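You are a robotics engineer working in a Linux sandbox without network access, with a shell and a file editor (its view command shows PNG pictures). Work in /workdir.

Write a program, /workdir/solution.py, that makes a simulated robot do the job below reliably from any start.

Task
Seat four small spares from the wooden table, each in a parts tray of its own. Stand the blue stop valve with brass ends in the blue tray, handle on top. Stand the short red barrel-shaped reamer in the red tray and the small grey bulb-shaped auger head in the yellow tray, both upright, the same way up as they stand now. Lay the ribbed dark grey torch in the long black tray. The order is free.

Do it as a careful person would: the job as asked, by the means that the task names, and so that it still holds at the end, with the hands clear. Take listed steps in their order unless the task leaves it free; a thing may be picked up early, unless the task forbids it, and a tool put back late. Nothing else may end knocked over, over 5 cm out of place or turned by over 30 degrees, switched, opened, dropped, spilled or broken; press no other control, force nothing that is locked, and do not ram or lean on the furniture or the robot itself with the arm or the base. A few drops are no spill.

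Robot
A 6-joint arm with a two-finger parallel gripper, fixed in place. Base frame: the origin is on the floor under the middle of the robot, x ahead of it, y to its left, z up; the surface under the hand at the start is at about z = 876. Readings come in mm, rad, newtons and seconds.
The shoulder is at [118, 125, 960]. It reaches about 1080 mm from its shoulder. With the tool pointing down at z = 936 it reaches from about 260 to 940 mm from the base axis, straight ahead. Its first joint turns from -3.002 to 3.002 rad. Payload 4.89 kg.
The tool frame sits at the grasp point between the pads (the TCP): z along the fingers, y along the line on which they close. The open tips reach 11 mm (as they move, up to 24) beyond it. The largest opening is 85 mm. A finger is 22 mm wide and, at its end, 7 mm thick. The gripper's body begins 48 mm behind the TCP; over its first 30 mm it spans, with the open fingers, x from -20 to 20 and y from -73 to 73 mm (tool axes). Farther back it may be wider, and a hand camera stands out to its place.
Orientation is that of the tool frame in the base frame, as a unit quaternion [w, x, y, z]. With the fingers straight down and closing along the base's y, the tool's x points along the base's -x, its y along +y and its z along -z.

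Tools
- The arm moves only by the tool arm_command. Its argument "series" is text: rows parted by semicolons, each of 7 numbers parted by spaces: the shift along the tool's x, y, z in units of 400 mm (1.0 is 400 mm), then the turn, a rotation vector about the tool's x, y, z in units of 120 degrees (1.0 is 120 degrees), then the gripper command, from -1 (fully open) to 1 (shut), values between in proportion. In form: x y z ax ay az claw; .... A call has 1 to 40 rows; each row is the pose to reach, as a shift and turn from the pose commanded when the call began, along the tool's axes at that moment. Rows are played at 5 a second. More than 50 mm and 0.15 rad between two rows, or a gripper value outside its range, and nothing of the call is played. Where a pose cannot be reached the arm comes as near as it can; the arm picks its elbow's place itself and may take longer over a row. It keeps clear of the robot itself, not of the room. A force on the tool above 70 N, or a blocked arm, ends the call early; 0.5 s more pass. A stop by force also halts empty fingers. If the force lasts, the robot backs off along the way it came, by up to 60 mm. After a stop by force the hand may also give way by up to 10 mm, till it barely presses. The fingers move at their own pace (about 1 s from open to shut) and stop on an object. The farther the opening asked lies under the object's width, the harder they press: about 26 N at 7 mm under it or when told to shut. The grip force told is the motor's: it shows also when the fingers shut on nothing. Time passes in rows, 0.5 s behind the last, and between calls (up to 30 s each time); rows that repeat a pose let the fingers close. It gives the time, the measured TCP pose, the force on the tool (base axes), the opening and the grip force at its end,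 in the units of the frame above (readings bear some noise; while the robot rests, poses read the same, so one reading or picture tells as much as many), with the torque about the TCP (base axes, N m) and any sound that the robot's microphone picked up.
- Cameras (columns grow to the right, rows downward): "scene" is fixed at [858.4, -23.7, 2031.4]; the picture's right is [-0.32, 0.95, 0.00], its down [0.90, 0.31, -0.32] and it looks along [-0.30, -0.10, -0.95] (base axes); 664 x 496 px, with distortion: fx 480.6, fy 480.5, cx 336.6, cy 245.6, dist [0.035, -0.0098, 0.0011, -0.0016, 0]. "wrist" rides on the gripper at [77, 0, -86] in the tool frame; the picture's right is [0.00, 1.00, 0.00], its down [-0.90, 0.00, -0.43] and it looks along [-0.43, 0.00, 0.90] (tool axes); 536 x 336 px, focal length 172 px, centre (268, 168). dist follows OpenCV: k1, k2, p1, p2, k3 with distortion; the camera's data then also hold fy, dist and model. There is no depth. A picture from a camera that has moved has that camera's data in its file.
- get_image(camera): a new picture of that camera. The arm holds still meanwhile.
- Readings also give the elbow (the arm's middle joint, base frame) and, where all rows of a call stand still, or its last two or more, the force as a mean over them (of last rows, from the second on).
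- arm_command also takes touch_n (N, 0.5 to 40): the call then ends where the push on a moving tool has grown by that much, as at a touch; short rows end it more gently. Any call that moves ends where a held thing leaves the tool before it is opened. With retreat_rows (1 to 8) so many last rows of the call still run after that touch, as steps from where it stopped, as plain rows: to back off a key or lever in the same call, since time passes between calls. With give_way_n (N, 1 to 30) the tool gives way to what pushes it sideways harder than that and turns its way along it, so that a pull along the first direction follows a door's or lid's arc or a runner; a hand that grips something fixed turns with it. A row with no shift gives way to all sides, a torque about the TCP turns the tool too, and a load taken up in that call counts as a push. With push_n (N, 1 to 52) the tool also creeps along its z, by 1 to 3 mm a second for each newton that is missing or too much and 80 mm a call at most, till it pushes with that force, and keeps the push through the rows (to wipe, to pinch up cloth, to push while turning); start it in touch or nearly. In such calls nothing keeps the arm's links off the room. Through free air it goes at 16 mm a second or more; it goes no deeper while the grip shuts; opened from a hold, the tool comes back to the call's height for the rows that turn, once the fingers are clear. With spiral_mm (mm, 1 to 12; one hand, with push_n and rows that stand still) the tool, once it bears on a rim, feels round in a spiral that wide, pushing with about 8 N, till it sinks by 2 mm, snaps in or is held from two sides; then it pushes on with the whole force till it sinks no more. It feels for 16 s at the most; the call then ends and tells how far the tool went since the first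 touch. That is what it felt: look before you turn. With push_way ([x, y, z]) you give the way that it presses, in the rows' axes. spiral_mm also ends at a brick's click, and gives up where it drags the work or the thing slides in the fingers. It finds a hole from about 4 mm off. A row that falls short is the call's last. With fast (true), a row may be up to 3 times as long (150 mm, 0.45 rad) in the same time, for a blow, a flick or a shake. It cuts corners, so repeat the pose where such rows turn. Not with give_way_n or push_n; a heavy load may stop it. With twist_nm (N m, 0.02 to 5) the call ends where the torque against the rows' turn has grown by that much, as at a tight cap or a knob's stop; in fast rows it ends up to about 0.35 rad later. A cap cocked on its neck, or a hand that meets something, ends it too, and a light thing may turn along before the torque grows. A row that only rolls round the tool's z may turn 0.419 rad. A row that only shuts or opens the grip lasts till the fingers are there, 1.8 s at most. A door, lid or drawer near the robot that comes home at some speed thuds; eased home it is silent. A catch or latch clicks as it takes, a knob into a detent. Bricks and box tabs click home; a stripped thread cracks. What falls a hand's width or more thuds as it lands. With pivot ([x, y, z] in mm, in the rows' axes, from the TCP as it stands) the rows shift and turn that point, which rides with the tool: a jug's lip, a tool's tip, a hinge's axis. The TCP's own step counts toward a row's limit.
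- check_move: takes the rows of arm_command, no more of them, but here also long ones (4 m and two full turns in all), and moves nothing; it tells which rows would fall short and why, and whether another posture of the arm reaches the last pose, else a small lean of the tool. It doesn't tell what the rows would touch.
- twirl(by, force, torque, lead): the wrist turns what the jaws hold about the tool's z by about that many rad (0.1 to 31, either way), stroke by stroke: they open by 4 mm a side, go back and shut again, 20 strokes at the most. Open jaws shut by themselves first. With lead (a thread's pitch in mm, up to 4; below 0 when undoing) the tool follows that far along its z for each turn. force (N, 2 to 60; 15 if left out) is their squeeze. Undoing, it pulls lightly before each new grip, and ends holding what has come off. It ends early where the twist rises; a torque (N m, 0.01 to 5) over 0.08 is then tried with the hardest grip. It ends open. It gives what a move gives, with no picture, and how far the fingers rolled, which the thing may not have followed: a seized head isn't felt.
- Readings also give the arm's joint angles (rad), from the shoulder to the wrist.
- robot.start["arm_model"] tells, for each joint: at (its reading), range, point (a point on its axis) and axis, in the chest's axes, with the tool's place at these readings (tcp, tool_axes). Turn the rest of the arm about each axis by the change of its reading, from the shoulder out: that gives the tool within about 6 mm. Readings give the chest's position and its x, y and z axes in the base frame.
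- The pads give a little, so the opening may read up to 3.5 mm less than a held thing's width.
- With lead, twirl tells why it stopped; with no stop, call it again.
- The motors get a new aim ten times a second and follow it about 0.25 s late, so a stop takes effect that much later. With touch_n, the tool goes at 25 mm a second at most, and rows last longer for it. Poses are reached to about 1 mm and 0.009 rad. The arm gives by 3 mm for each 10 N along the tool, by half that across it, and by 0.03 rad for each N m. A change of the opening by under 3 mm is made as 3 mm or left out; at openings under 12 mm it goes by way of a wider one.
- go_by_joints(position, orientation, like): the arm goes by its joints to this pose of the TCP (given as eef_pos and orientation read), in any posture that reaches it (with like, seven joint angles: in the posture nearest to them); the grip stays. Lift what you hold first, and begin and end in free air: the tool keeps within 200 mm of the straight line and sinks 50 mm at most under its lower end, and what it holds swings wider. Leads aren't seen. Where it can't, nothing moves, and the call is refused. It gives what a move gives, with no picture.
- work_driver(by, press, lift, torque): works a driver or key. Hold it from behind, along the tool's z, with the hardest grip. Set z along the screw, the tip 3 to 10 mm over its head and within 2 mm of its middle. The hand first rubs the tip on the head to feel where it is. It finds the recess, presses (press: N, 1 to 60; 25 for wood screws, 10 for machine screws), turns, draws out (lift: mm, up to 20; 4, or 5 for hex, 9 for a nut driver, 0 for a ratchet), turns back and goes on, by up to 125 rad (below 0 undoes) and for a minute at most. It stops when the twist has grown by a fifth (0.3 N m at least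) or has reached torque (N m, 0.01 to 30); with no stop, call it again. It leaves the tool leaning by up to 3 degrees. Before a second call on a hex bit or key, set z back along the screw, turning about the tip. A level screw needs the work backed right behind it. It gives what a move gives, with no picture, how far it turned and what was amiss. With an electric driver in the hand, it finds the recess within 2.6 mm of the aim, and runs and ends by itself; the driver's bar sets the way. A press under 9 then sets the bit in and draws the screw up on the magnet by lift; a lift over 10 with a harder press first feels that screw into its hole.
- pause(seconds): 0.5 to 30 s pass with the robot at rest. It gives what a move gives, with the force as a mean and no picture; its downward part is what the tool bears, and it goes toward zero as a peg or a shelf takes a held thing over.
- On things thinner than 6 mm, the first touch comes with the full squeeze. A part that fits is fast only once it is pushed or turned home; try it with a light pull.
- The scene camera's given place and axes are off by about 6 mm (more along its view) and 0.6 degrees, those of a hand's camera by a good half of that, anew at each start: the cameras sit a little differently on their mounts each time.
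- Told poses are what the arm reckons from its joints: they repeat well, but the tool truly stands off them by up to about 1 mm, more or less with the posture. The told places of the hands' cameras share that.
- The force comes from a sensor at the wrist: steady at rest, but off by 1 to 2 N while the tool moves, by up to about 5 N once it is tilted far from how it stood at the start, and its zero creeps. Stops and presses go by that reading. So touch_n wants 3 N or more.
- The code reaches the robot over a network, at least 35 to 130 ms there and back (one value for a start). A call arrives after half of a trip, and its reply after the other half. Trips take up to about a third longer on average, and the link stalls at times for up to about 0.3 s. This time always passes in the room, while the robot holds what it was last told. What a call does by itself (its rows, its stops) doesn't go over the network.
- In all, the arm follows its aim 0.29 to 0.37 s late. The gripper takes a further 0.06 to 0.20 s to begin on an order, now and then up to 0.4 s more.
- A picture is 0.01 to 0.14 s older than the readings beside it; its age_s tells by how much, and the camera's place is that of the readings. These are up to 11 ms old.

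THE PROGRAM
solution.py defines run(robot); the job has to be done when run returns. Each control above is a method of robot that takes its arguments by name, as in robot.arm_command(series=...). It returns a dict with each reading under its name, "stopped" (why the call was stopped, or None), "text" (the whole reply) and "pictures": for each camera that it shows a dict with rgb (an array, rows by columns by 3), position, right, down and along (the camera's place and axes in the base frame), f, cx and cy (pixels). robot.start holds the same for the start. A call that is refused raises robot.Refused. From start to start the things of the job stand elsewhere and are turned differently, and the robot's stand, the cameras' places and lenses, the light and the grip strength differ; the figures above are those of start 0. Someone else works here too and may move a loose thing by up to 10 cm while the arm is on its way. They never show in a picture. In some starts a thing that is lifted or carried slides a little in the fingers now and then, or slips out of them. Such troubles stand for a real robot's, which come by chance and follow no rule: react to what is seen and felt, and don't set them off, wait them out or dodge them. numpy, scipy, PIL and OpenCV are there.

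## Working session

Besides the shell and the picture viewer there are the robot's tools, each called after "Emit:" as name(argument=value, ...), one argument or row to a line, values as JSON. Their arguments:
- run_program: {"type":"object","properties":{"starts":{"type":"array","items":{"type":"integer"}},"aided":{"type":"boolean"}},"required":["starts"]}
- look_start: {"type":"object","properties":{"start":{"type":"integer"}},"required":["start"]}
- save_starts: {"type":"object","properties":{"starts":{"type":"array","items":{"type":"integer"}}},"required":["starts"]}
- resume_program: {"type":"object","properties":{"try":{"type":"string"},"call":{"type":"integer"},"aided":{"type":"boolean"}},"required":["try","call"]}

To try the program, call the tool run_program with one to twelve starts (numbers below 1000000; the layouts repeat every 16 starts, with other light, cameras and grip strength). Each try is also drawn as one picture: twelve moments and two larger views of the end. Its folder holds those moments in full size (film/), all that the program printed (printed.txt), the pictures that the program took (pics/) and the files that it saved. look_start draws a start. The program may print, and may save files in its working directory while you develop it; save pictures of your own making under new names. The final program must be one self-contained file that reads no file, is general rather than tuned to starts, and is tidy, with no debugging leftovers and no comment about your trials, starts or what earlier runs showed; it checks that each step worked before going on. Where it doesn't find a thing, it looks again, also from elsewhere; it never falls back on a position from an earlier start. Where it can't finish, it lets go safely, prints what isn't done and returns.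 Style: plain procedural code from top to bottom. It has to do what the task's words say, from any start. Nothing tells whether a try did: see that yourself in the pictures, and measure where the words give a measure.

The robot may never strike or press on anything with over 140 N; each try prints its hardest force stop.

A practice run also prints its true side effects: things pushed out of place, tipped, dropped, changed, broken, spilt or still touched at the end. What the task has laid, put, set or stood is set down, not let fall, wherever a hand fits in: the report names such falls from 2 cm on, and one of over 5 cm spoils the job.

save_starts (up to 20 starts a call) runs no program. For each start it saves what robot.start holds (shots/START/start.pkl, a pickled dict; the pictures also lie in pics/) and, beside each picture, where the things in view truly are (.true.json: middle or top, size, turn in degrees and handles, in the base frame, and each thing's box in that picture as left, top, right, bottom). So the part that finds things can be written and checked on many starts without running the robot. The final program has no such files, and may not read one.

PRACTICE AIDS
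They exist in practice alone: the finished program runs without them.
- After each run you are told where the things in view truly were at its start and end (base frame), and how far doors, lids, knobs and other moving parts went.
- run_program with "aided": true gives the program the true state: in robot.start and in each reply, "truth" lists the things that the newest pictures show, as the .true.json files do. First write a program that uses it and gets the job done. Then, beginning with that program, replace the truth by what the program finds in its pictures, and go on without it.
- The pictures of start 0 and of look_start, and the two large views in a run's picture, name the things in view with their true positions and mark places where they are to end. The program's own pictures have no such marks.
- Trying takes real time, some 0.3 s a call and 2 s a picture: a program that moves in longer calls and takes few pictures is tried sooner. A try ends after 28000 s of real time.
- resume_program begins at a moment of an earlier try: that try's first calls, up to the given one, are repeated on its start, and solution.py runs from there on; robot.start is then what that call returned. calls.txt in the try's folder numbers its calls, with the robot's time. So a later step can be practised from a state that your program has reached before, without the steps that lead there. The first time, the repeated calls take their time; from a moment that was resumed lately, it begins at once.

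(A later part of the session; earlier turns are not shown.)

```bash
cd /workdir; grep -v "survey" runs/006_start0/log.txt | cut -c1-250 | sed 's/joints allow a turn[^]]*]//' | head -90
```

```text
  > finger_offset [ 2.8 -3.1  0.1]
25 IMG scene scene_view valve:[915.0, -100.0, 908.0] y-90 t0 reamer:[894.0, 3.0, 901.0] y-25 t0 auger head:[641.0, -216.0, 910.0] y165 t0 torch:[713.0, -588.0, 895.0] y-130 t4
  > leads blue tray [blue tray s0 0.88 at [ 423.3 -122.5  876. ] yaw 91 err [3.3 7.5] | blue tray s0 0.42 at [ 973.7 -528.   876. ] yaw 251 err [ 553.7 -398. ] | blue tray s0 0.13 at [ 880.8 -119.5  876. ] yaw -3 err [460.8  10.5]]
  > leads red tray [red tray s0 0.84 at [414.5 105.5 876. ] yaw -2 err [-5.5 -4.5] | red tray s0 0.47 at [405.8  27.4 876. ] yaw 2 err [-14.2 -82.6] | red tray s0 0.19 at [733.3 144.  876. ] yaw 93 err [313.3  34. ] | red tray s0 0.17 at [829.7 150.2
  > leads yellow tray [yellow tray s0 0.94 at [ 664.6 -364.7  876. ] yaw 2 err [-5.4  5.3]]
  > leads black tray [black tray s0 0.82 at [ 436.8 -445.   876. ] yaw 1 err [6.8 5. ] | black tray s0 0.68 at [ 387.5 -462.1  876. ] yaw 2 err [-42.5 -12.1] | black tray s0 0.30 at [ 362.3 -123.7  876. ] yaw 91 err [-67.7 326.3] | black tray s0 0.27
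  > leads torch [torch s0 0.64 at [ 711.2 -584.4  895.5] yaw 230 err [-1.8  3.6] | torch s0 0.50 at [ 791.7 -161.9  895.5] yaw 269 err [ 78.7 426.1] | torch s0 0.47 at [271.3 102.2 895.5] yaw 275 err [-441.7  690.2] | torch s0 0.45 at [ 439.3 -634.  
  > leads valve [valve s0 0.82 at [ 903.1 -104.3  897.5] yaw 91 err [-11.9  -4.3] | valve s0 0.33 at [489.1 -34.7 901.5] yaw -1 err [-425.9   65.3] | valve s0 0.31 at [511.3 -75.8 901.5] yaw 100 err [-403.7   24.2] | valve s0 0.30 at [350.8 -31.9 897
  > leads reamer [reamer s0 1.00 at [892.7   5.7 901. ] yaw 0 err [-1.3  2.7] | reamer s0 0.32 at [799.3  79.7 901. ] yaw 0 err [-94.7  76.7] | reamer s0 0.30 at [311.1  25.9 905. ] yaw 0 err [-582.9   22.9] | reamer s0 0.26 at [ 959.2 -356.9  901. ]
  > leads auger head [auger head s0 0.56 at [ 626.3 -224.1  902. ] yaw 0 err [-14.7  -8.1] | auger head s0 0.32 at [ 548.6 -144.9  902. ] yaw 0 err [-92.4  71.1] | auger head s0 0.29 at [ 888.3 -307.1  902. ] yaw 0 err [247.3 -91.1] | auger head s0 0
26 arm move<travel<look<inspect t68.3 [709.3, -520.2, 1038.0] w 85.3 F [-0.5, 0.1, -0.9] q 0.822 -2.756 
27 IMG wrist hand_view<look<inspect<locate torch:[713.0, -588.0, 895.0] y-130 t4
28 arm move<look<inspect<locate t69.9 [669.7, -534.3, 1038.2] w 85.3 F [-0.7, -0.2, -0.6] q 0.949 -2.796 
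29 IMG wrist hand_view<look<inspect<locate torch:[713.0, -588.0, 895.0] y-130 t4
  > search [torch s0 0.64 at [ 711.6 -586.5  895.5] yaw 230 err [-1.4  1.5] | torch s0 0.64 at [ 711.2 -586.9  895.5] yaw 230 err [-1.8  1.1] | torch s0 0.40 at [ 886.1 -647.4  895.5] yaw 203 err [173.1 -59.4]]
  > inspect torch torch s0 0.64 at [ 711.6 -586.5  895.5] yaw 230 err [-1.4  1.5]
  > plan_grip pose [ 711.4 -586.7  906. ] [ 50.3 -20.    0. ] space 24.0 lift 53
30 arm move<travel<pick_up<seat t76.3 [710.4, -586.7, 958.7] w 52.6 F [-0.8, 0.1, -0.3] q 0.433 -1.682 
31 IMG wrist hand_view<pick_up<seat torch:[713.0, -588.0, 895.0] y-130 t4
  > refine torch s0 0.63 at [ 713.6 -582.5  895.5] yaw 230 err [0.6 5.5]
32 arm move<pick_up<seat t77.8 [713.2, -582.8, 958.9] w 52.6 F [-1.3, -0.2, -0.9] q 0.422 -1.669 
33 arm feel_down<pick_up<seat t80.8 [714.1, -582.7, 906.1] w 52.6 F [-0.8, -0.9, -0.6] q 0.552 -1.667 
34 IMG wrist hand_view<pick_up<seat torch:[713.0, -588.0, 895.0] y-130 t4
35 arm set_opening<pick_up<seat t82.6 [714.1, -582.7, 906.4] w 31.3 F [-0.5, -1.0, -0.1] q 0.552 -1.669  mean force: [-0.66, -1.01, -0.47]
36 arm move<pick_up<seat t84.5 [713.8, -582.5, 958.2] w 0.0 F [-1.2, -0.5, -1.4] q 0.426 -1.669 stopped in row 7: the held thing left the tool; the commanded pose is now the measured one stopped in row 7: the held thing left the tool; the commanded p
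PRINT torch: it slipped out of the fingers
37 IMG scene scene_view<seat valve:[915.0, -100.0, 908.0] y-90 t0 reamer:[894.0, 3.0, 901.0] y-25 t0 auger head:[641.0, -216.0, 910.0] y165 t0 torch:[707.0, -582.0, 895.0] y-131 t18
38 arm move<seat t86.2 [713.0, -582.1, 998.4] w 0.0 F [-0.8, -0.9, -0.5] q 0.267 -1.669 
39 arm move<travel<look<inspect t89.4 [687.1, -524.5, 1038.5] w 85.3 F [-0.1, -0.5, -0.6] q 0.86 -2.506 
40 IMG wrist hand_view<look<inspect<locate torch:[707.0, -582.0, 895.0] y-131 t18
41 arm move<look<inspect<locate t91.0 [729.0, -519.0, 1037.5] w 85.3 F [-2.3, -0.1, 0.0] q 0.675 -2.463 
42 IMG wrist hand_view<look<inspect<locate torch:[707.0, -582.0, 895.0] y-131 t18
  > search [torch s0 0.64 at [ 705.5 -580.8  895.5] yaw 229 err [-1.5  1.2] | torch s0 0.63 at [ 705.5 -581.   895.5] yaw 229 err [-1.5  1. ] | torch s0 0.34 at [ 820.5 -681.7  895.5] yaw 38 err [113.5 -99.7]]
  > inspect torch torch s0 0.64 at [ 705.5 -580.8  895.5] yaw 229 err [-1.5  1.2]
  > plan_grip pose [ 702.8 -583.8  903.7] [49.  0.  0.] space 24.0 lift 53
43 arm move<travel<pick_up<seat t97.1 [703.0, -584.3, 956.1] w 52.6 F [-0.4, -0.2, 0.2] q 0.487 -1.754 
44 IMG wrist hand_view<pick_up<seat torch:[707.0, -582.0, 895.0] y-131 t18
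  > refine torch s0 0.65 at [ 707.  -579.3  895.5] yaw 229 err [-0.   2.7]
45 arm move<pick_up<seat t98.6 [705.1, -582.6, 956.6] w 52.6 F [-0.5, -0.2, -0.2] q 0.457 -1.744 
46 arm feel_down<pick_up<seat t101.7 [704.4, -582.2, 904.0] w 52.6 F [-0.4, -0.8, -0.2] q 0.597 -1.744 
47 IMG wrist hand_view<pick_up<seat torch:[707.0, -582.0, 895.0] y-131 t18
48 arm set_opening<pick_up<seat t103.5 [704.5, -582.2, 904.2] w 33.5 F [-0.7, -0.9, -0.1] q 0.595 -1.744  mean force: [-0.36, -0.55, 0.05]
49 arm move<pick_up<seat t105.2 [703.7, -582.5, 956.9] w 0.0 F [-0.9, -1.0, -0.7] q 0.469 -1.745 stopped in row 7: the held thing left the tool; the commanded pose is now the measured one stopped in row 7: the held thing left the tool; the commanded 
PRINT torch: it slipped out of the fingers
50 IMG scene scene_view<seat valve:[915.0, -100.0, 908.0] y-90 t0 reamer:[894.0, 3.0, 901.0] y-25 t0 auger head:[641.0, -216.0, 910.0] y165 t0 torch:[706.0, -577.0, 895.0] y-135 t19
51 arm move<seat t106.8 [703.5, -581.8, 996.4] w 0.0 F [-0.1, -0.1, -0.8] q 0.312 -1.744 
52 arm move<travel<look<inspect t109.8 [693.3, -519.6, 1038.5] w 85.3 F [-1.6, -0.9, -0.5] q 0.799 -2.224 
53 IMG wrist hand_view<look<inspect<locate torch:[706.0, -577.0, 895.0] y-135 t18
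54 arm move<look<inspect<locate t111.5 [735.2, -525.7, 1038.1] w 85.3 F [-0.8, -0.1, -1.0] q 0.524 -2.183 
55 IMG wrist hand_view<look<inspect<locate torch:[706.0, -577.0, 895.0] y-135 t18
  > search [torch s0 0.64 at [ 704.5 -575.   895.5] yaw 226 err [-1.5  2. ] | torch s0 0.63 at [ 705.2 -574.8  895.5] yaw 225 err [-0.8  2.2] | torch s0 0.31 at [ 818.4 -687.3  895.5] yaw 83 err [ 112.4 -110.3]]
  > inspect torch torch s0 0.64 at [ 704.5 -575.   895.5] yaw 226 err [-1.5  2. ]
  > plan_grip pose [ 708.5 -570.8  909.7] [ 46.3 -35.    0. ] space 7.4 lift 49
56 arm move<travel<pick_up<seat t118.2 [708.2, -570.7, 958.2] w 51.8 F [-1.3, -1.4, -1.0] q 0.475 -1.52 
57 IMG wrist hand_view<pick_up<seat torch:[706.0, -577.0, 895.0] y-135 t18
  > refine torch s0 0.60 at [ 706.5 -572.   895.5] yaw 226 err [0.5 5. ]
58 arm move<pick_up<seat t119.7 [710.7, -569.0, 958.5] w 51.8 F [-1.2, -0.7, -1.3] q 0.454 -1.513 
59 arm feel_down<pick_up<seat t122.6 [710.4, -567.5, 910.0] w 51.8 F [-2.1, -0.1, -0.4] q 0.541 -1.503 
60 IMG wrist hand_view<pick_up<seat torch:[706.0, -577.0, 895.0] y-135 t18
61 arm set_opening<pick_up<seat t124.4 [710.5, -567.5, 910.4] w 33.8 F [-2.6, -0.3, 2.6] q 0.541 -1.503  mean force: [-2.32, -0.33, 1.03]
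62 arm move<pick_up<seat t126.5 [710.4, -567.3, 957.7] w 33.8 F [-1.3, -0.6, -1.9] q 0.471 -1.515 
63 IMG wrist hand_view<pick_up<seat torch:[704.0, -575.0, 942.0] y-134 t19
  > plan_set_down black tray pose [ 442.  -442.2  946.4] [ 28.7 -35.    0. ] space 20.9 lift 74
64 arm move<travel<deliver<seat t128.7 [669.6, -534.1, 1047.5] w 0.0 F [-1.0, -0.7, -0.2] q 0.667 -1.518 stopped in row 6: the held thing left the tool; the commanded pose is now the measured one stopped in row 6: the held thing left the tool; the co
PRINT torch: it slipped out of the fingers
65 IMG scene scene_view<seat valve:[915.0, -100.0, 908.0] y-90 t0 reamer:[894.0, 3.0, 901.0] y-25 t0 auger head:[641.0, -216.0, 910.0] y165 t0 torch:[665.0, -519.0, 895.0] y-144 t125
66 arm move<seat t130.3 [669.6, -533.7, 1087.2] w 0.0 F [-0.8, -0.5, -1.3] q 0.536 -1.517 
PRINT torch False
67 arm move<travel<look<inspect t135.1 [857.9, -56.5, 1038.1] w 85.3 F [-0.9, -0.4, -0.8] q 0.897 -2.187 
68 IMG wrist hand_view<look<inspect<locate valve:[915.0, -100.0, 908.0] y-90 t0 reamer:[894.0, 3.0, 901.0] y-25 t0
69 arm move<look<inspect<locate t136.7 [898.0, -40.1, 1037.9] w 85.3 F [-0.9, 0.1, -0.5] q 0.649 -2.149 
70 IMG wrist hand_view<look<inspect<locate valve:[915.0, -100.0, 908.0] y-90 t0 reamer:[894.0, 3.0, 901.0] y-25 t0
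  > search [valve s0 0.78 at [913.8 -97.8 897.5] yaw 90 err [-1.2  2.2] | valve s1 0.53 at [914.8 -97.8 900.2] yaw 271 err [-0.2  2.2]]
  > inspect valve valve s0 0.78 at [913.8 -97.8 897.5] yaw 90 err [-1.2  2.2]
  > plan_grip pose [913.8 -95.9 940.6] [ 90. -10.   0.] space 24.0 lift 66
71 arm move<travel<pick_up<seat t140.1 [914.2, -96.0, 1007.9] w 48.2 F [-1.1, -0.5, -0.7] q 0.44 -1.792 
72 IMG wrist hand_view<pick_up<seat valve:[915.0, -100.0, 908.0] y-90 t0 reamer:[894.0, 3.0, 901.0] y-25 t0
  > refine valve s0 0.79 at [913.8 -96.8 897.5] yaw 90 err [-1.2  3.2]
73 arm feel_down<pick_up<seat t144.0 [914.5, -95.2, 940.1] w 48.2 F [-0.6, -0.5, -0.5] q 0.635 -1.792 
74 IMG wrist hand_view<pick_up<seat valve:[915.0, -100.0, 908.0] y-90 t0 reamer:[894.0, 3.0, 901.0] y-25 t0
75 arm set_opening<pick_up<seat t145.8 [914.5, -95.2, 940.3] w 28.8 F [-0.3, -0.2, -0.1] q 0.635 -1.792  mean force: [-0.45, -0.34, -0.24]
76 arm move<pick_up<seat t148.1 [914.3, -94.4, 1006.7] w 28.8 F [-1.1, -0.3, -2.1] q 0.449 -1.792 
77 IMG wrist hand_view<pick_up<seat valve:[914.0, -99.0, 974.0] y-90 t0 reamer:[894.0, 3.0, 901.0] y-25 t0
  > plan_set_down blue tray pose [ 423.3 -120.9  944.3] [ 90.4 -10.1   0. ] space 24.0 lift 121
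78 arm move<travel<deliver<seat t153.4 [501.3, -115.5, 1070.0] w 0.0 F [-1.3, -0.5, -0.7] q 1.916 -2.056 stopped in row 22: the held thing left the tool; the commanded pose is now the measured one heard: thud stopped in row 22: the held thing left th
PRINT valve: it slipped out of the fingers
79 IMG scene scene_view<seat valve:[562.0, -125.0, 908.0] y-91 t1 reamer:[894.0, 3.0, 901.0] y-25 t0 auger head:[641.0, -216.0, 910.0] y165 t0 torch:[665.0, -519.0, 895.0] y-144 t126
80 arm move<seat t155.2 [501.1, -115.1, 1109.9] w 0.0 F [-0.3, -0.3, -0.5] q 1.826 -2.056 
81 arm move<travel<look<inspect t157.2 [477.6, -55.9, 1041.8] w 85.3 F [-1.2, -1.0, 0.1] q 2.035 -1.965 
82 IMG wrist hand_view<look<inspect<locate valve:[562.0, -125.0, 908.0] y-91 t0 auger head:[641.0, -216.0, 910.0] y165 t0
```

```bash
cd /workdir && cat build.sh && cat dev/p1_head.py dev/p2_see.py
```

```text
#!/bin/bash
cd /workdir; cat dev/p1_head.py dev/p2_see.py dev/p3_plan.py dev/p4_act.py > dev/final.py
if [ "$1" = final ]; then cp dev/final.py solution.py; else cat dev/final.py dev/wrap.py $1 > solution.py; fi
python3 -m py_compile solution.py && wc -l solution.py
"""Seat a stop valve, a reamer, an auger head and a torch, each in its own parts tray.

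Parts and trays are found by fitting shape models to the pictures. Pairs of hand-camera pictures
give a height map, and grips, set-downs and paths are planned clear of it. Units: mm, rad, N.
"""
import itertools
from types import SimpleNamespace

import cv2
import numpy as np
from scipy.optimize import minimize
from scipy.spatial import cKDTree
from scipy.spatial.transform import Rotation

TABLE = 876.0
UP = np.array([0.0, 0.0, 1.0])
DEG = np.pi / 180


# ---------------------------------------------------------------- geometry

def turn(axis, angle):
    """Rotation matrices about the x (0), y (1) or z (2) axis, for one angle or an array of them."""
    angle = np.asarray(angle, float)
    vectors = angle.reshape(-1, 1) * np.eye(3)[axis]
    return Rotation.from_rotvec(vectors).as_matrix().reshape(angle.shape + (3, 3))


def wrap(angle):
    return (angle + np.pi) % (2 * np.pi) - np.pi


def grid(*axes):
    """Every combination of the given values, one to a row."""
    return np.stack(np.meshgrid(*axes, indexing="ij"), -1).reshape(-1, len(axes)).astype(float)


def ring(axis, level, radius, count=16):
    angles = np.arange(count) * 2 * np.pi / count
    return np.roll(np.c_[np.full(count, level), radius * np.cos(angles), radius * np.sin(angles)], axis, 1)


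def turned(colour, axis, *profile):
    """Convex pieces of a round body; the profile lists (place along the axis, radius)."""
    rings = [ring(axis, level, radius) for level, radius in profile]
    return [(colour, np.vstack(pair)) for pair in zip(rings, rings[1:])]


def block(colour, *spans):
    return [(colour, grid(*spans))]


# ---------------------------------------------------------------- the things of the job

def tray(colour, half_x, half_y, height, front, floor, wall):
    """An open box that stands on its origin, with the wall on its -x side `front` high."""
    xs, ys = (-half_x, half_x), (-half_y, half_y)
    pieces = (block(colour, xs, ys, (0, floor))
              + block(colour, xs, (-half_y, wall - half_y), (0, height))
              + block(colour, xs, (half_y - wall, half_y), (0, height))
              + block(colour, (half_x - wall, half_x), ys, (0, height))
              + block(colour, (-half_x, wall - half_x), ys, (0, front)))
    return SimpleNamespace(pieces=pieces, rests=[rest(np.eye(3), 2 * np.pi)], size=half_y, seek=(colour, 0.6 * half_y, 45),
                           inner=np.array([half_x, half_y]) - wall, height=height, floor=floor)


def rest(axes, period, grip=None, width=0, tips=(), closing=None):
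    """A way of resting: the thing's axes and the period of its look in yaw (0 if it is round).

    A part is gripped at the point `grip`, where it is `width` wide along its own axis `closing`
    (None for any level line), with the fingertips at one of the heights `tips` over the floor.
    """
    return SimpleNamespace(axes=axes, period=period, grip=grip, width=width, tips=tips, closing=closing)


TRAYS = {
    "blue tray": tray("blue", 100, 100, 100, 55, 4, 6),
    "red tray": tray("red", 100, 100, 100, 55, 4, 6),
    "yellow tray": tray("yellow", 100, 100, 100, 55, 4, 6),
    "black tray": tray("black", 110, 160, 85, 85, 36, 12),
}

# The first rest of each part is the one that it has to end in.
PARTS = {
    "torch": SimpleNamespace(
        tray="black tray", size=55, seek=("dark", 14, 25),
        pieces=(turned("black", 0, (25, 20), (55, 20)) + turned("black", 0, (1, 15.5), (25, 15.5))
                + turned("ribs", 0, (-50, 16.5), (1, 16.5)) + turned("black", 0, (-55, 15), (-50, 15))),
        rests=[rest(turn(1, -3.5 * DEG), 2 * np.pi, (4, 0, 0), 32, (4, 8), 1)]),
    "valve": SimpleNamespace(
        tray="blue tray", size=50, seek=("navy", 14, 45),
        pieces=(turned("brass", 0, (-45, 21.5), (-28, 21.5)) + turned("brass", 0, (28, 21.5), (45, 21.5))
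                + turned("navy", 0, (-28, 19), (0, 19), (28, 19)) + turned("navy", 2, (10, 14), (37, 14), (55, 13))
                + block("navy", (-25, 25), (-6, 6), (55, 70))),
        rests=[rest(np.eye(3), np.pi, (0, 0, 32), 28, (39,), 1),
               rest(turn(0, 102 * DEG), 2 * np.pi, (0, 0, 62), 50, (2.5,), 0)]),
    "reamer": SimpleNamespace(
        tray="red tray", size=30, seek=("red", 22, 35),
        pieces=(turned("red", 2, (-25, 22), (-19, 25.5), (19, 25.5), (25, 23))
                + turned("grey", 2, (25, 19.5), (25.1, 19.5))),
        rests=[rest(np.eye(3), 0, (0, 0, 2), 50, (7, 15, 24)),
               rest(turn(1, 90 * DEG), 2 * np.pi, (0, 0, 0), 50, (4, 10), 1)]),
    "auger head": SimpleNamespace(
        tray="yellow tray", size=30, seek=("steel", 6, 68),
        pieces=(turned("smooth", 2, (-26, 10), (-18, 15), (-10, 18.5), (-2, 19.5), (6, 18), (16, 13.5),
                       (26, 8.5), (32, 7), (42, 6.7))
                + turned("steel", 2, (42, 6.7), (42.1, 6.7))),
        rests=[rest(np.eye(3), 0, (0, 0, -2), 39, (5, 10)),
               rest(turn(1, 100 * DEG), 2 * np.pi, (0, 0, -2), 39, (3, 7), 1)]),
}
MODELS = {**TRAYS, **PARTS}


def corners(name):
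    return np.vstack([points for _, points in MODELS[name].pieces])


def placed(name, state, x, y, yaw, floor):
    """A thing that rests on the given floor; `at` and `axes` take its model into the base frame."""
    axes = turn(2, yaw) @ MODELS[name].rests[state].axes
    at = np.array([x, y, floor - (corners(name) @ axes[2]).min()])
    return SimpleNamespace(name=name, state=state, yaw=yaw, floor=floor, at=at, axes=axes, score=0.0)


def outline(thing):
    return corners(thing.name) @ thing.axes.T + thing.at


# ---------------------------------------------------------------- pictures

def make_view(picture, mount=np.zeros(3)):
    """A picture as a pinhole view; `mount` corrects the camera's place along its own axes."""
    lens = np.array([[picture["f"], 0, picture["cx"] - 0.5],
                     [0, picture.get("fy", picture["f"]), picture["cy"] - 0.5], [0, 0, 1]])
    rgb = np.ascontiguousarray(picture["rgb"])
    if picture.get("dist") is not None:
        rgb = cv2.undistort(rgb, lens, np.array(picture["dist"], float))
    axes = np.array([picture["right"], picture["down"], picture["along"]], float)
    return SimpleNamespace(rgb=rgb, lens=lens, axes=axes, at=np.array(picture["position"]) + mount @ axes,
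                           maps=feature_maps(rgb))


def feature_maps(rgb):
    """Per pixel: how well each colour fits, the edge direction, and whether the pixel counts."""
    def over(value, level, softness):
        return 0.5 + 0.5 * np.tanh((value - level) / softness)

    log = np.log(rgb.astype(np.float32) + 8)
    red, light, blue = np.moveaxis(cv2.GaussianBlur(log, (0, 0), 0.6), 2, 0)
    red, blue = red - light, blue - light
    grey = over(0.17, np.hypot(red - 0.03, blue - 0.03), 0.06)
    sharp = cv2.GaussianBlur(log, (0, 0), 0.8)
    dx, dy = (cv2.Sobel(sharp, cv2.CV_32F, 1 - k, k) / 8 for k in (0, 1))
    dx, dy = (d + 2 * (d - d.mean(2, keepdims=True)) for d in (dx, dy))
    xx, xy, yy = (dx * dx).mean(2), (dx * dy).mean(2), (dy * dy).mean(2)
    strength = cv2.dilate(xx + yy, np.ones((3, 3))) * 0.5 + cv2.dilate(xx + yy, np.ones((5, 5))) * 0.5 + 0.03 ** 2
    fine = light - cv2.GaussianBlur(light, (0, 0), 1.2)
    rough = np.sqrt(cv2.GaussianBlur(fine * fine, (0, 0), 1.0))
    mean = cv2.GaussianBlur(light, (0, 0), 2.0)
    maps = {
        "red": over(red, 0.55, 0.15) * over(blue, -0.7, 0.2),
        "blue": over(-red, 0.35, 0.15) * over(blue, 0.2, 0.1),
        "navy": over(blue, 0.5, 0.1) * over(-red, 0.2, 0.15),
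        "yellow": over(-blue, 0.9, 0.2),
        "brass": over(-blue, 0.48, 0.12) * over(0.6, red, 0.1),
        "black": over(4.45, light, 0.15) * over(0.3, np.hypot(red - 0.03, blue - 0.06), 0.08),
        "dark": over(4.6, mean, 0.15) * over(blue, -0.16, 0.06) * over(0.3, np.hypot(red, blue), 0.08),
        "ribs": over(0.3, np.hypot(red, blue), 0.08) * over(blue, -0.18, 0.06) * over(mean, 3.75, 0.15)
                * over(5.0, mean, 0.15),
        "grey": over(0.3, np.hypot(red, blue), 0.1) * over(blue, -0.14, 0.06),
        "steel": grey * over(light, 4.6, 0.25),
        "smooth": over(0.012, rough, 0.008) * over(light, 3.6, 0.3),
        "cos": (xx - yy) / strength,
        "sin": 2 * xy / strength,
        "seen": rgb.max(2) > 0,
    }
    return {key: np.float32(value) for key, value in maps.items()}


def project(view, points):
    pixels = (points - view.at) @ (view.lens @ view.axes).T
    return pixels[..., :2] / np.maximum(pixels[..., 2:], 1)


def back_project(view, pixels, depth):
    rays = np.c_[pixels, np.ones(len(pixels))] @ np.linalg.inv(view.lens).T
    return view.at + (rays * depth[:, None]) @ view.axes


def sample(image, pixels):
    """The image's values at a two-dimensional array of pixel positions; 0 outside of it."""
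    return cv2.remap(image, np.float32(pixels), None, cv2.INTER_LINEAR)


def fill_hull(image, pixels, value):
    cv2.fillConvexPoly(image, cv2.convexHull(np.int32(np.clip(pixels, -2e4, 2e4) * 16)), value, shift=4)


def finger_offset(views, at, axes, opening):
    """The error of the hand camera's place, from where the fingertips stand in its pictures."""
    view = views[0]
    image = cv2.GaussianBlur(np.float32(np.sqrt(np.median([v.rgb.mean(2) for v in views], axis=0))), (0, 0), 0.7)
    half, steps = opening / 2 - 0.4, np.linspace(0.15, 0.85, 10)[:, None]
    points, normals = [], []
    for side in (-1, 1):
        tip = np.array([[9.3, half + 7, -1], [9.3, half + 7, 9], [9.3, half, 9], [-9.3, half, 9], [-9.3, half, -16]])
        tip = (tip * [1, side, 1]) @ axes.T + at
        for a, b in zip(tip, tip[1:]):
            du, dv = project(view, b) - project(view, a)
            points.append(a + steps * (b - a))
            normals.append(np.tile(side * np.array([-dv, du]) / np.hypot(du, dv), (len(steps), 1)))
    points, normals = np.array(points), np.array(normals)

    def cost(shift):
        pixels = project(view, points - shift @ view.axes)
        return np.mean(sample(image, pixels - normals) - sample(image, pixels + normals)) + 0.004 * shift @ shift

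    first = min(grid(range(-9, 10), range(-9, 10), (-4, 0, 4)), key=cost)
    best = minimize(cost, first, method="Nelder-Mead", options={"initial_simplex": first + 0.7 * np.eye(4, 3)})
    return best.x if best.fun < -1 else np.zeros(3)


def stereo_points(left, right):
    """Points on the surfaces that two views, taken side by side, both show."""
    if (right.at - left.at) @ left.axes[0] < 0:
        left, right = right, left
    base = np.linalg.norm(right.at - left.at)
    across = (right.at - left.at) / base
    down = np.cross(left.axes[2], across)
    down /= np.linalg.norm(down)
    reach = 16 * int(np.ceil(left.lens[0, 0] * base / 90 / 16))
    lens = left.lens + [[0, 0, reach], [0, 0, 0], [0, 0, 0]]
    common = SimpleNamespace(at=left.at, lens=lens, axes=np.array([across, down, np.cross(across, down)]))
    rows, columns = left.rgb.shape[0], left.rgb.shape[1] + reach

    def rectified(view, image):
        return cv2.warpPerspective(image, lens @ common.axes @ view.axes.T @ np.linalg.inv(view.lens), (columns, rows))

    a, b = rectified(left, left.rgb), rectified(right, right.rgb)
    matcher = cv2.StereoSGBM_create(0, reach, 5, P1=400, P2=2400, disp12MaxDiff=1, preFilterCap=31, uniquenessRatio=15,
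                                    speckleWindowSize=80, speckleRange=1, mode=cv2.STEREO_SGBM_MODE_HH)
    shift = matcher.compute(a, b) / 16
    pixels = np.dstack(np.meshgrid(np.arange(columns), np.arange(rows))).astype(float)
    partners = pixels - shift[..., None] * [1, 0]
    slope_a, slope_b = (cv2.Sobel(np.float32(image.mean(2)), cv2.CV_32F, 1, 0) / 8 for image in (a, sample(b, partners)))
    ab, aa, bb = (cv2.blur(product, (7, 7)) for product in (slope_a * slope_b, slope_a ** 2, slope_b ** 2))
    good = ((shift > 4) & (ab > 0.7 * np.sqrt((aa + 0.3) * (bb + 0.3))) & (rectified(left, left.maps["seen"]) > 0.99)
            & (sample(rectified(right, right.maps["seen"]), partners) > 0.99))
    depth = lens[0, 0] * base / shift[good]
    points = back_project(common, pixels[good], depth)
    spacing = cKDTree(points).query(points, k=[13])[0][:, 0]
    return points[(spacing < 3.5 * depth / lens[0, 0]) & (np.linalg.norm(points - left.at, axis=1) < 620)]


# ---------------------------------------------------------------- finding things

def probes(thing, view):
    """What the view should show of the thing: a list of (map name, points in space, weights)."""
    pieces, size = MODELS[thing.name].pieces, 160
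    points = outline(thing)
    pixels = project(view, points)
    low = pixels.min(0)
    scale = 0.8 * size / max(np.ptp(pixels, axis=0).max(), 1)
    cuts = np.cumsum([len(piece) for _, piece in pieces])[:-1]
    middles = np.array([piece.mean(0) for piece in np.split(points, cuts)])
    hulls = np.split((pixels - low) * scale + 0.1 * size, cuts)
    index = np.zeros((size, size), np.uint8)
    for k in np.argsort(-np.linalg.norm(middles - view.at, axis=1)):
        fill_hull(index, hulls[k], int(k) + 1)
    depths = np.r_[0, (middles - view.at) @ view.axes[2]]
    nearby = np.where(index > 0, index, cv2.dilate(index, np.ones((13, 13))))

    def pick(mask, count):
        where = np.argwhere(mask)
        row, column = where[np.linspace(0, len(where) - 1, count).astype(int)].T
        image_points = (np.c_[column, row] - 0.1 * size) / scale + low
        return row, column, back_project(view, image_points, depths[nearby[row, column]])

    masks = {colour: np.uint8(np.array([False] + [c == colour for c, _ in pieces])[index]) for colour, _ in pieces}
    cores = {colour: cv2.erode(mask, np.ones((5, 5))) for colour, mask in masks.items()}
    shares = {colour: core.sum() ** 0.3 for colour, core in cores.items() if core.sum() > 10}
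    around = cv2.dilate(index, np.ones((7, 7))) == 0
    found = []
    for colour, share in shares.items():
        share /= sum(shares.values())
        mask = masks[colour]
        found.append((colour, pick(cores[colour], 37)[2], np.full(37, 0.5 * share / 37)))
        halo = (cv2.dilate(mask, np.ones((13, 13))) > 0) & (around | ((cv2.dilate(mask, np.ones((7, 7))) == 0)))
        found.append((colour, pick(halo, 37)[2], np.full(37, -0.25 * share / 37)))
        row, column, edge = pick(mask > cv2.erode(mask, np.eye(3, dtype=np.uint8)[1] | np.eye(3, dtype=np.uint8)[:, 1:2]), 53)
        soft = cv2.GaussianBlur(np.float32(mask), (0, 0), 2)
        angle = np.arctan2(soft[row + 1, column] - soft[row - 1, column], soft[row, column + 1] - soft[row, column - 1])
        found.append(("cos", edge, 0.6 * share * np.cos(2 * angle) / 53))
        found.append(("sin", edge, 0.6 * share * np.sin(2 * angle) / 53))
        found.append(("seen", edge, np.full(53, share / 53)))
    return found


def match(thing, views, shifts):
    """How well the thing, moved by each of the shifts, fits the views: near 0 not at all, near 1 fully."""
    fit, seen = np.zeros(len(shifts)), np.zeros(len(shifts))
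    for view in views:
        for key, points, weights in probes(thing, view):
            total = seen if key == "seen" else fit
            total += sample(view.maps[key], project(view, points + shifts[:, None])) @ weights
    return fit / np.maximum(seen, 0.75 * len(views))


def fit(thing, views, span, step, turns):
    """The best pose within `span` of the thing's place, in steps, and at the given changes of yaw."""
    offsets = np.arange(-round(span / step), round(span / step) + 1) * step
    shifts = grid(offsets, offsets, [0])
    if not MODELS[thing.name].rests[thing.state].period:
        turns = [0]
    scores = np.array([match(placed(thing.name, thing.state, *thing.at[:2], thing.yaw + change, thing.floor), views, shifts)
                       for change in turns])
    k, j = np.unravel_index(scores.argmax(), scores.shape)
    best = placed(thing.name, thing.state, *(thing.at + shifts[j])[:2], thing.yaw + turns[k], thing.floor)
    best.score = scores[k, j]
    return best


def refine(thing, views):
    step, swing = (1.5, 4 * DEG) if thing.name in PARTS else (2.5, 2.5 * DEG)
    thing = fit(thing, views, 6 * step, step, np.arange(-3, 4) * swing)
    return fit(thing, views, step, step / 3, np.arange(-2, 3) * swing / 3)


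def best_views(views, point, count):
    """The views that show the point best: sharply, from above, and not behind the hand."""
    def worth(view):
        ray = point - view.at
        patch = project(view, point + grid((-25, 0, 25), (-25, 0, 25), [0]))[None]
        return sample(view.maps["seen"], patch).mean() ** 4 * view.lens[0, 0] * ray[2] ** 2 / np.linalg.norm(ray) ** 3

    return [view for view in sorted(views, key=worth, reverse=True)[:count] if worth(view) > 0.03]


def seeds(name, views, middle, radius, floor, count):
    """The places within the radius where the views show a spot of the thing's colour and size."""
    colour, spot, height = MODELS[name].seek
    cell = max(2.0, spot / 6)
    offsets = np.arange(-radius - 3 * spot, radius + 3 * spot, cell)
    points = (grid(offsets, offsets, [0]) + [*middle[:2], floor + height]).reshape(len(offsets), -1, 3)
    total, seen = 0, 0
    for view in views:
        pixels = project(view, points)
        steep = ((view.at[2] - points[..., 2]) / np.linalg.norm(points - view.at, axis=2)) ** 4
        total = total + steep * sample(view.maps[colour], pixels)
        seen = seen + steep * sample(view.maps["seen"], pixels)
    plan = np.float32(total / (seen + 0.05))
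    spots = cv2.GaussianBlur(plan, (0, 0), 0.6 * spot / cell) - cv2.GaussianBlur(plan, (0, 0), 1.8 * spot / cell)
    side = 2 * int(1.5 * spot / cell) + 1
    peaks = (spots == cv2.dilate(spots, np.ones((side, side)))) & (spots > 0.02)
    peaks &= np.linalg.norm(points[..., :2] - middle[:2], axis=2) < radius
    return points[peaks][np.argsort(-spots[peaks])[:count]]


def holder(things, point):
    """The tray that the point lies in or over, if any."""
    for name in TRAYS:
        if name in things and (abs((point - things[name].at) @ things[name].axes)[:2] < TRAYS[name].inner + 3).all():
            return name
    return None


def floor_at(things, point):
    name = holder(things, point)
    return TABLE + (TRAYS[name].floor if name else 0)


def search(name, views, things, middle, radius, count, states=(0,)):
    """Poses of the thing near the middle that fit the views, the best first."""
    model, found = MODELS[name], []
    floors = things if name in PARTS else {}
    span = 0.6 * model.size
    for seed in seeds(name, views, middle, radius, floor_at(floors, middle), count):
        chosen = best_views(views, seed, 2)
        for state in states if chosen else ():
            turns = np.arange(0, model.rests[state].period, 15 * DEG)
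            thing = placed(name, state, *seed[:2], 0.0, floor_at(floors, seed))
            found.append((fit(thing, chosen, span, span / 9, turns), chosen))
    found.sort(key=lambda item: -item[0].score)
    return sorted((refine(*item) for item in found[:3]), key=lambda thing: -thing.score)
```

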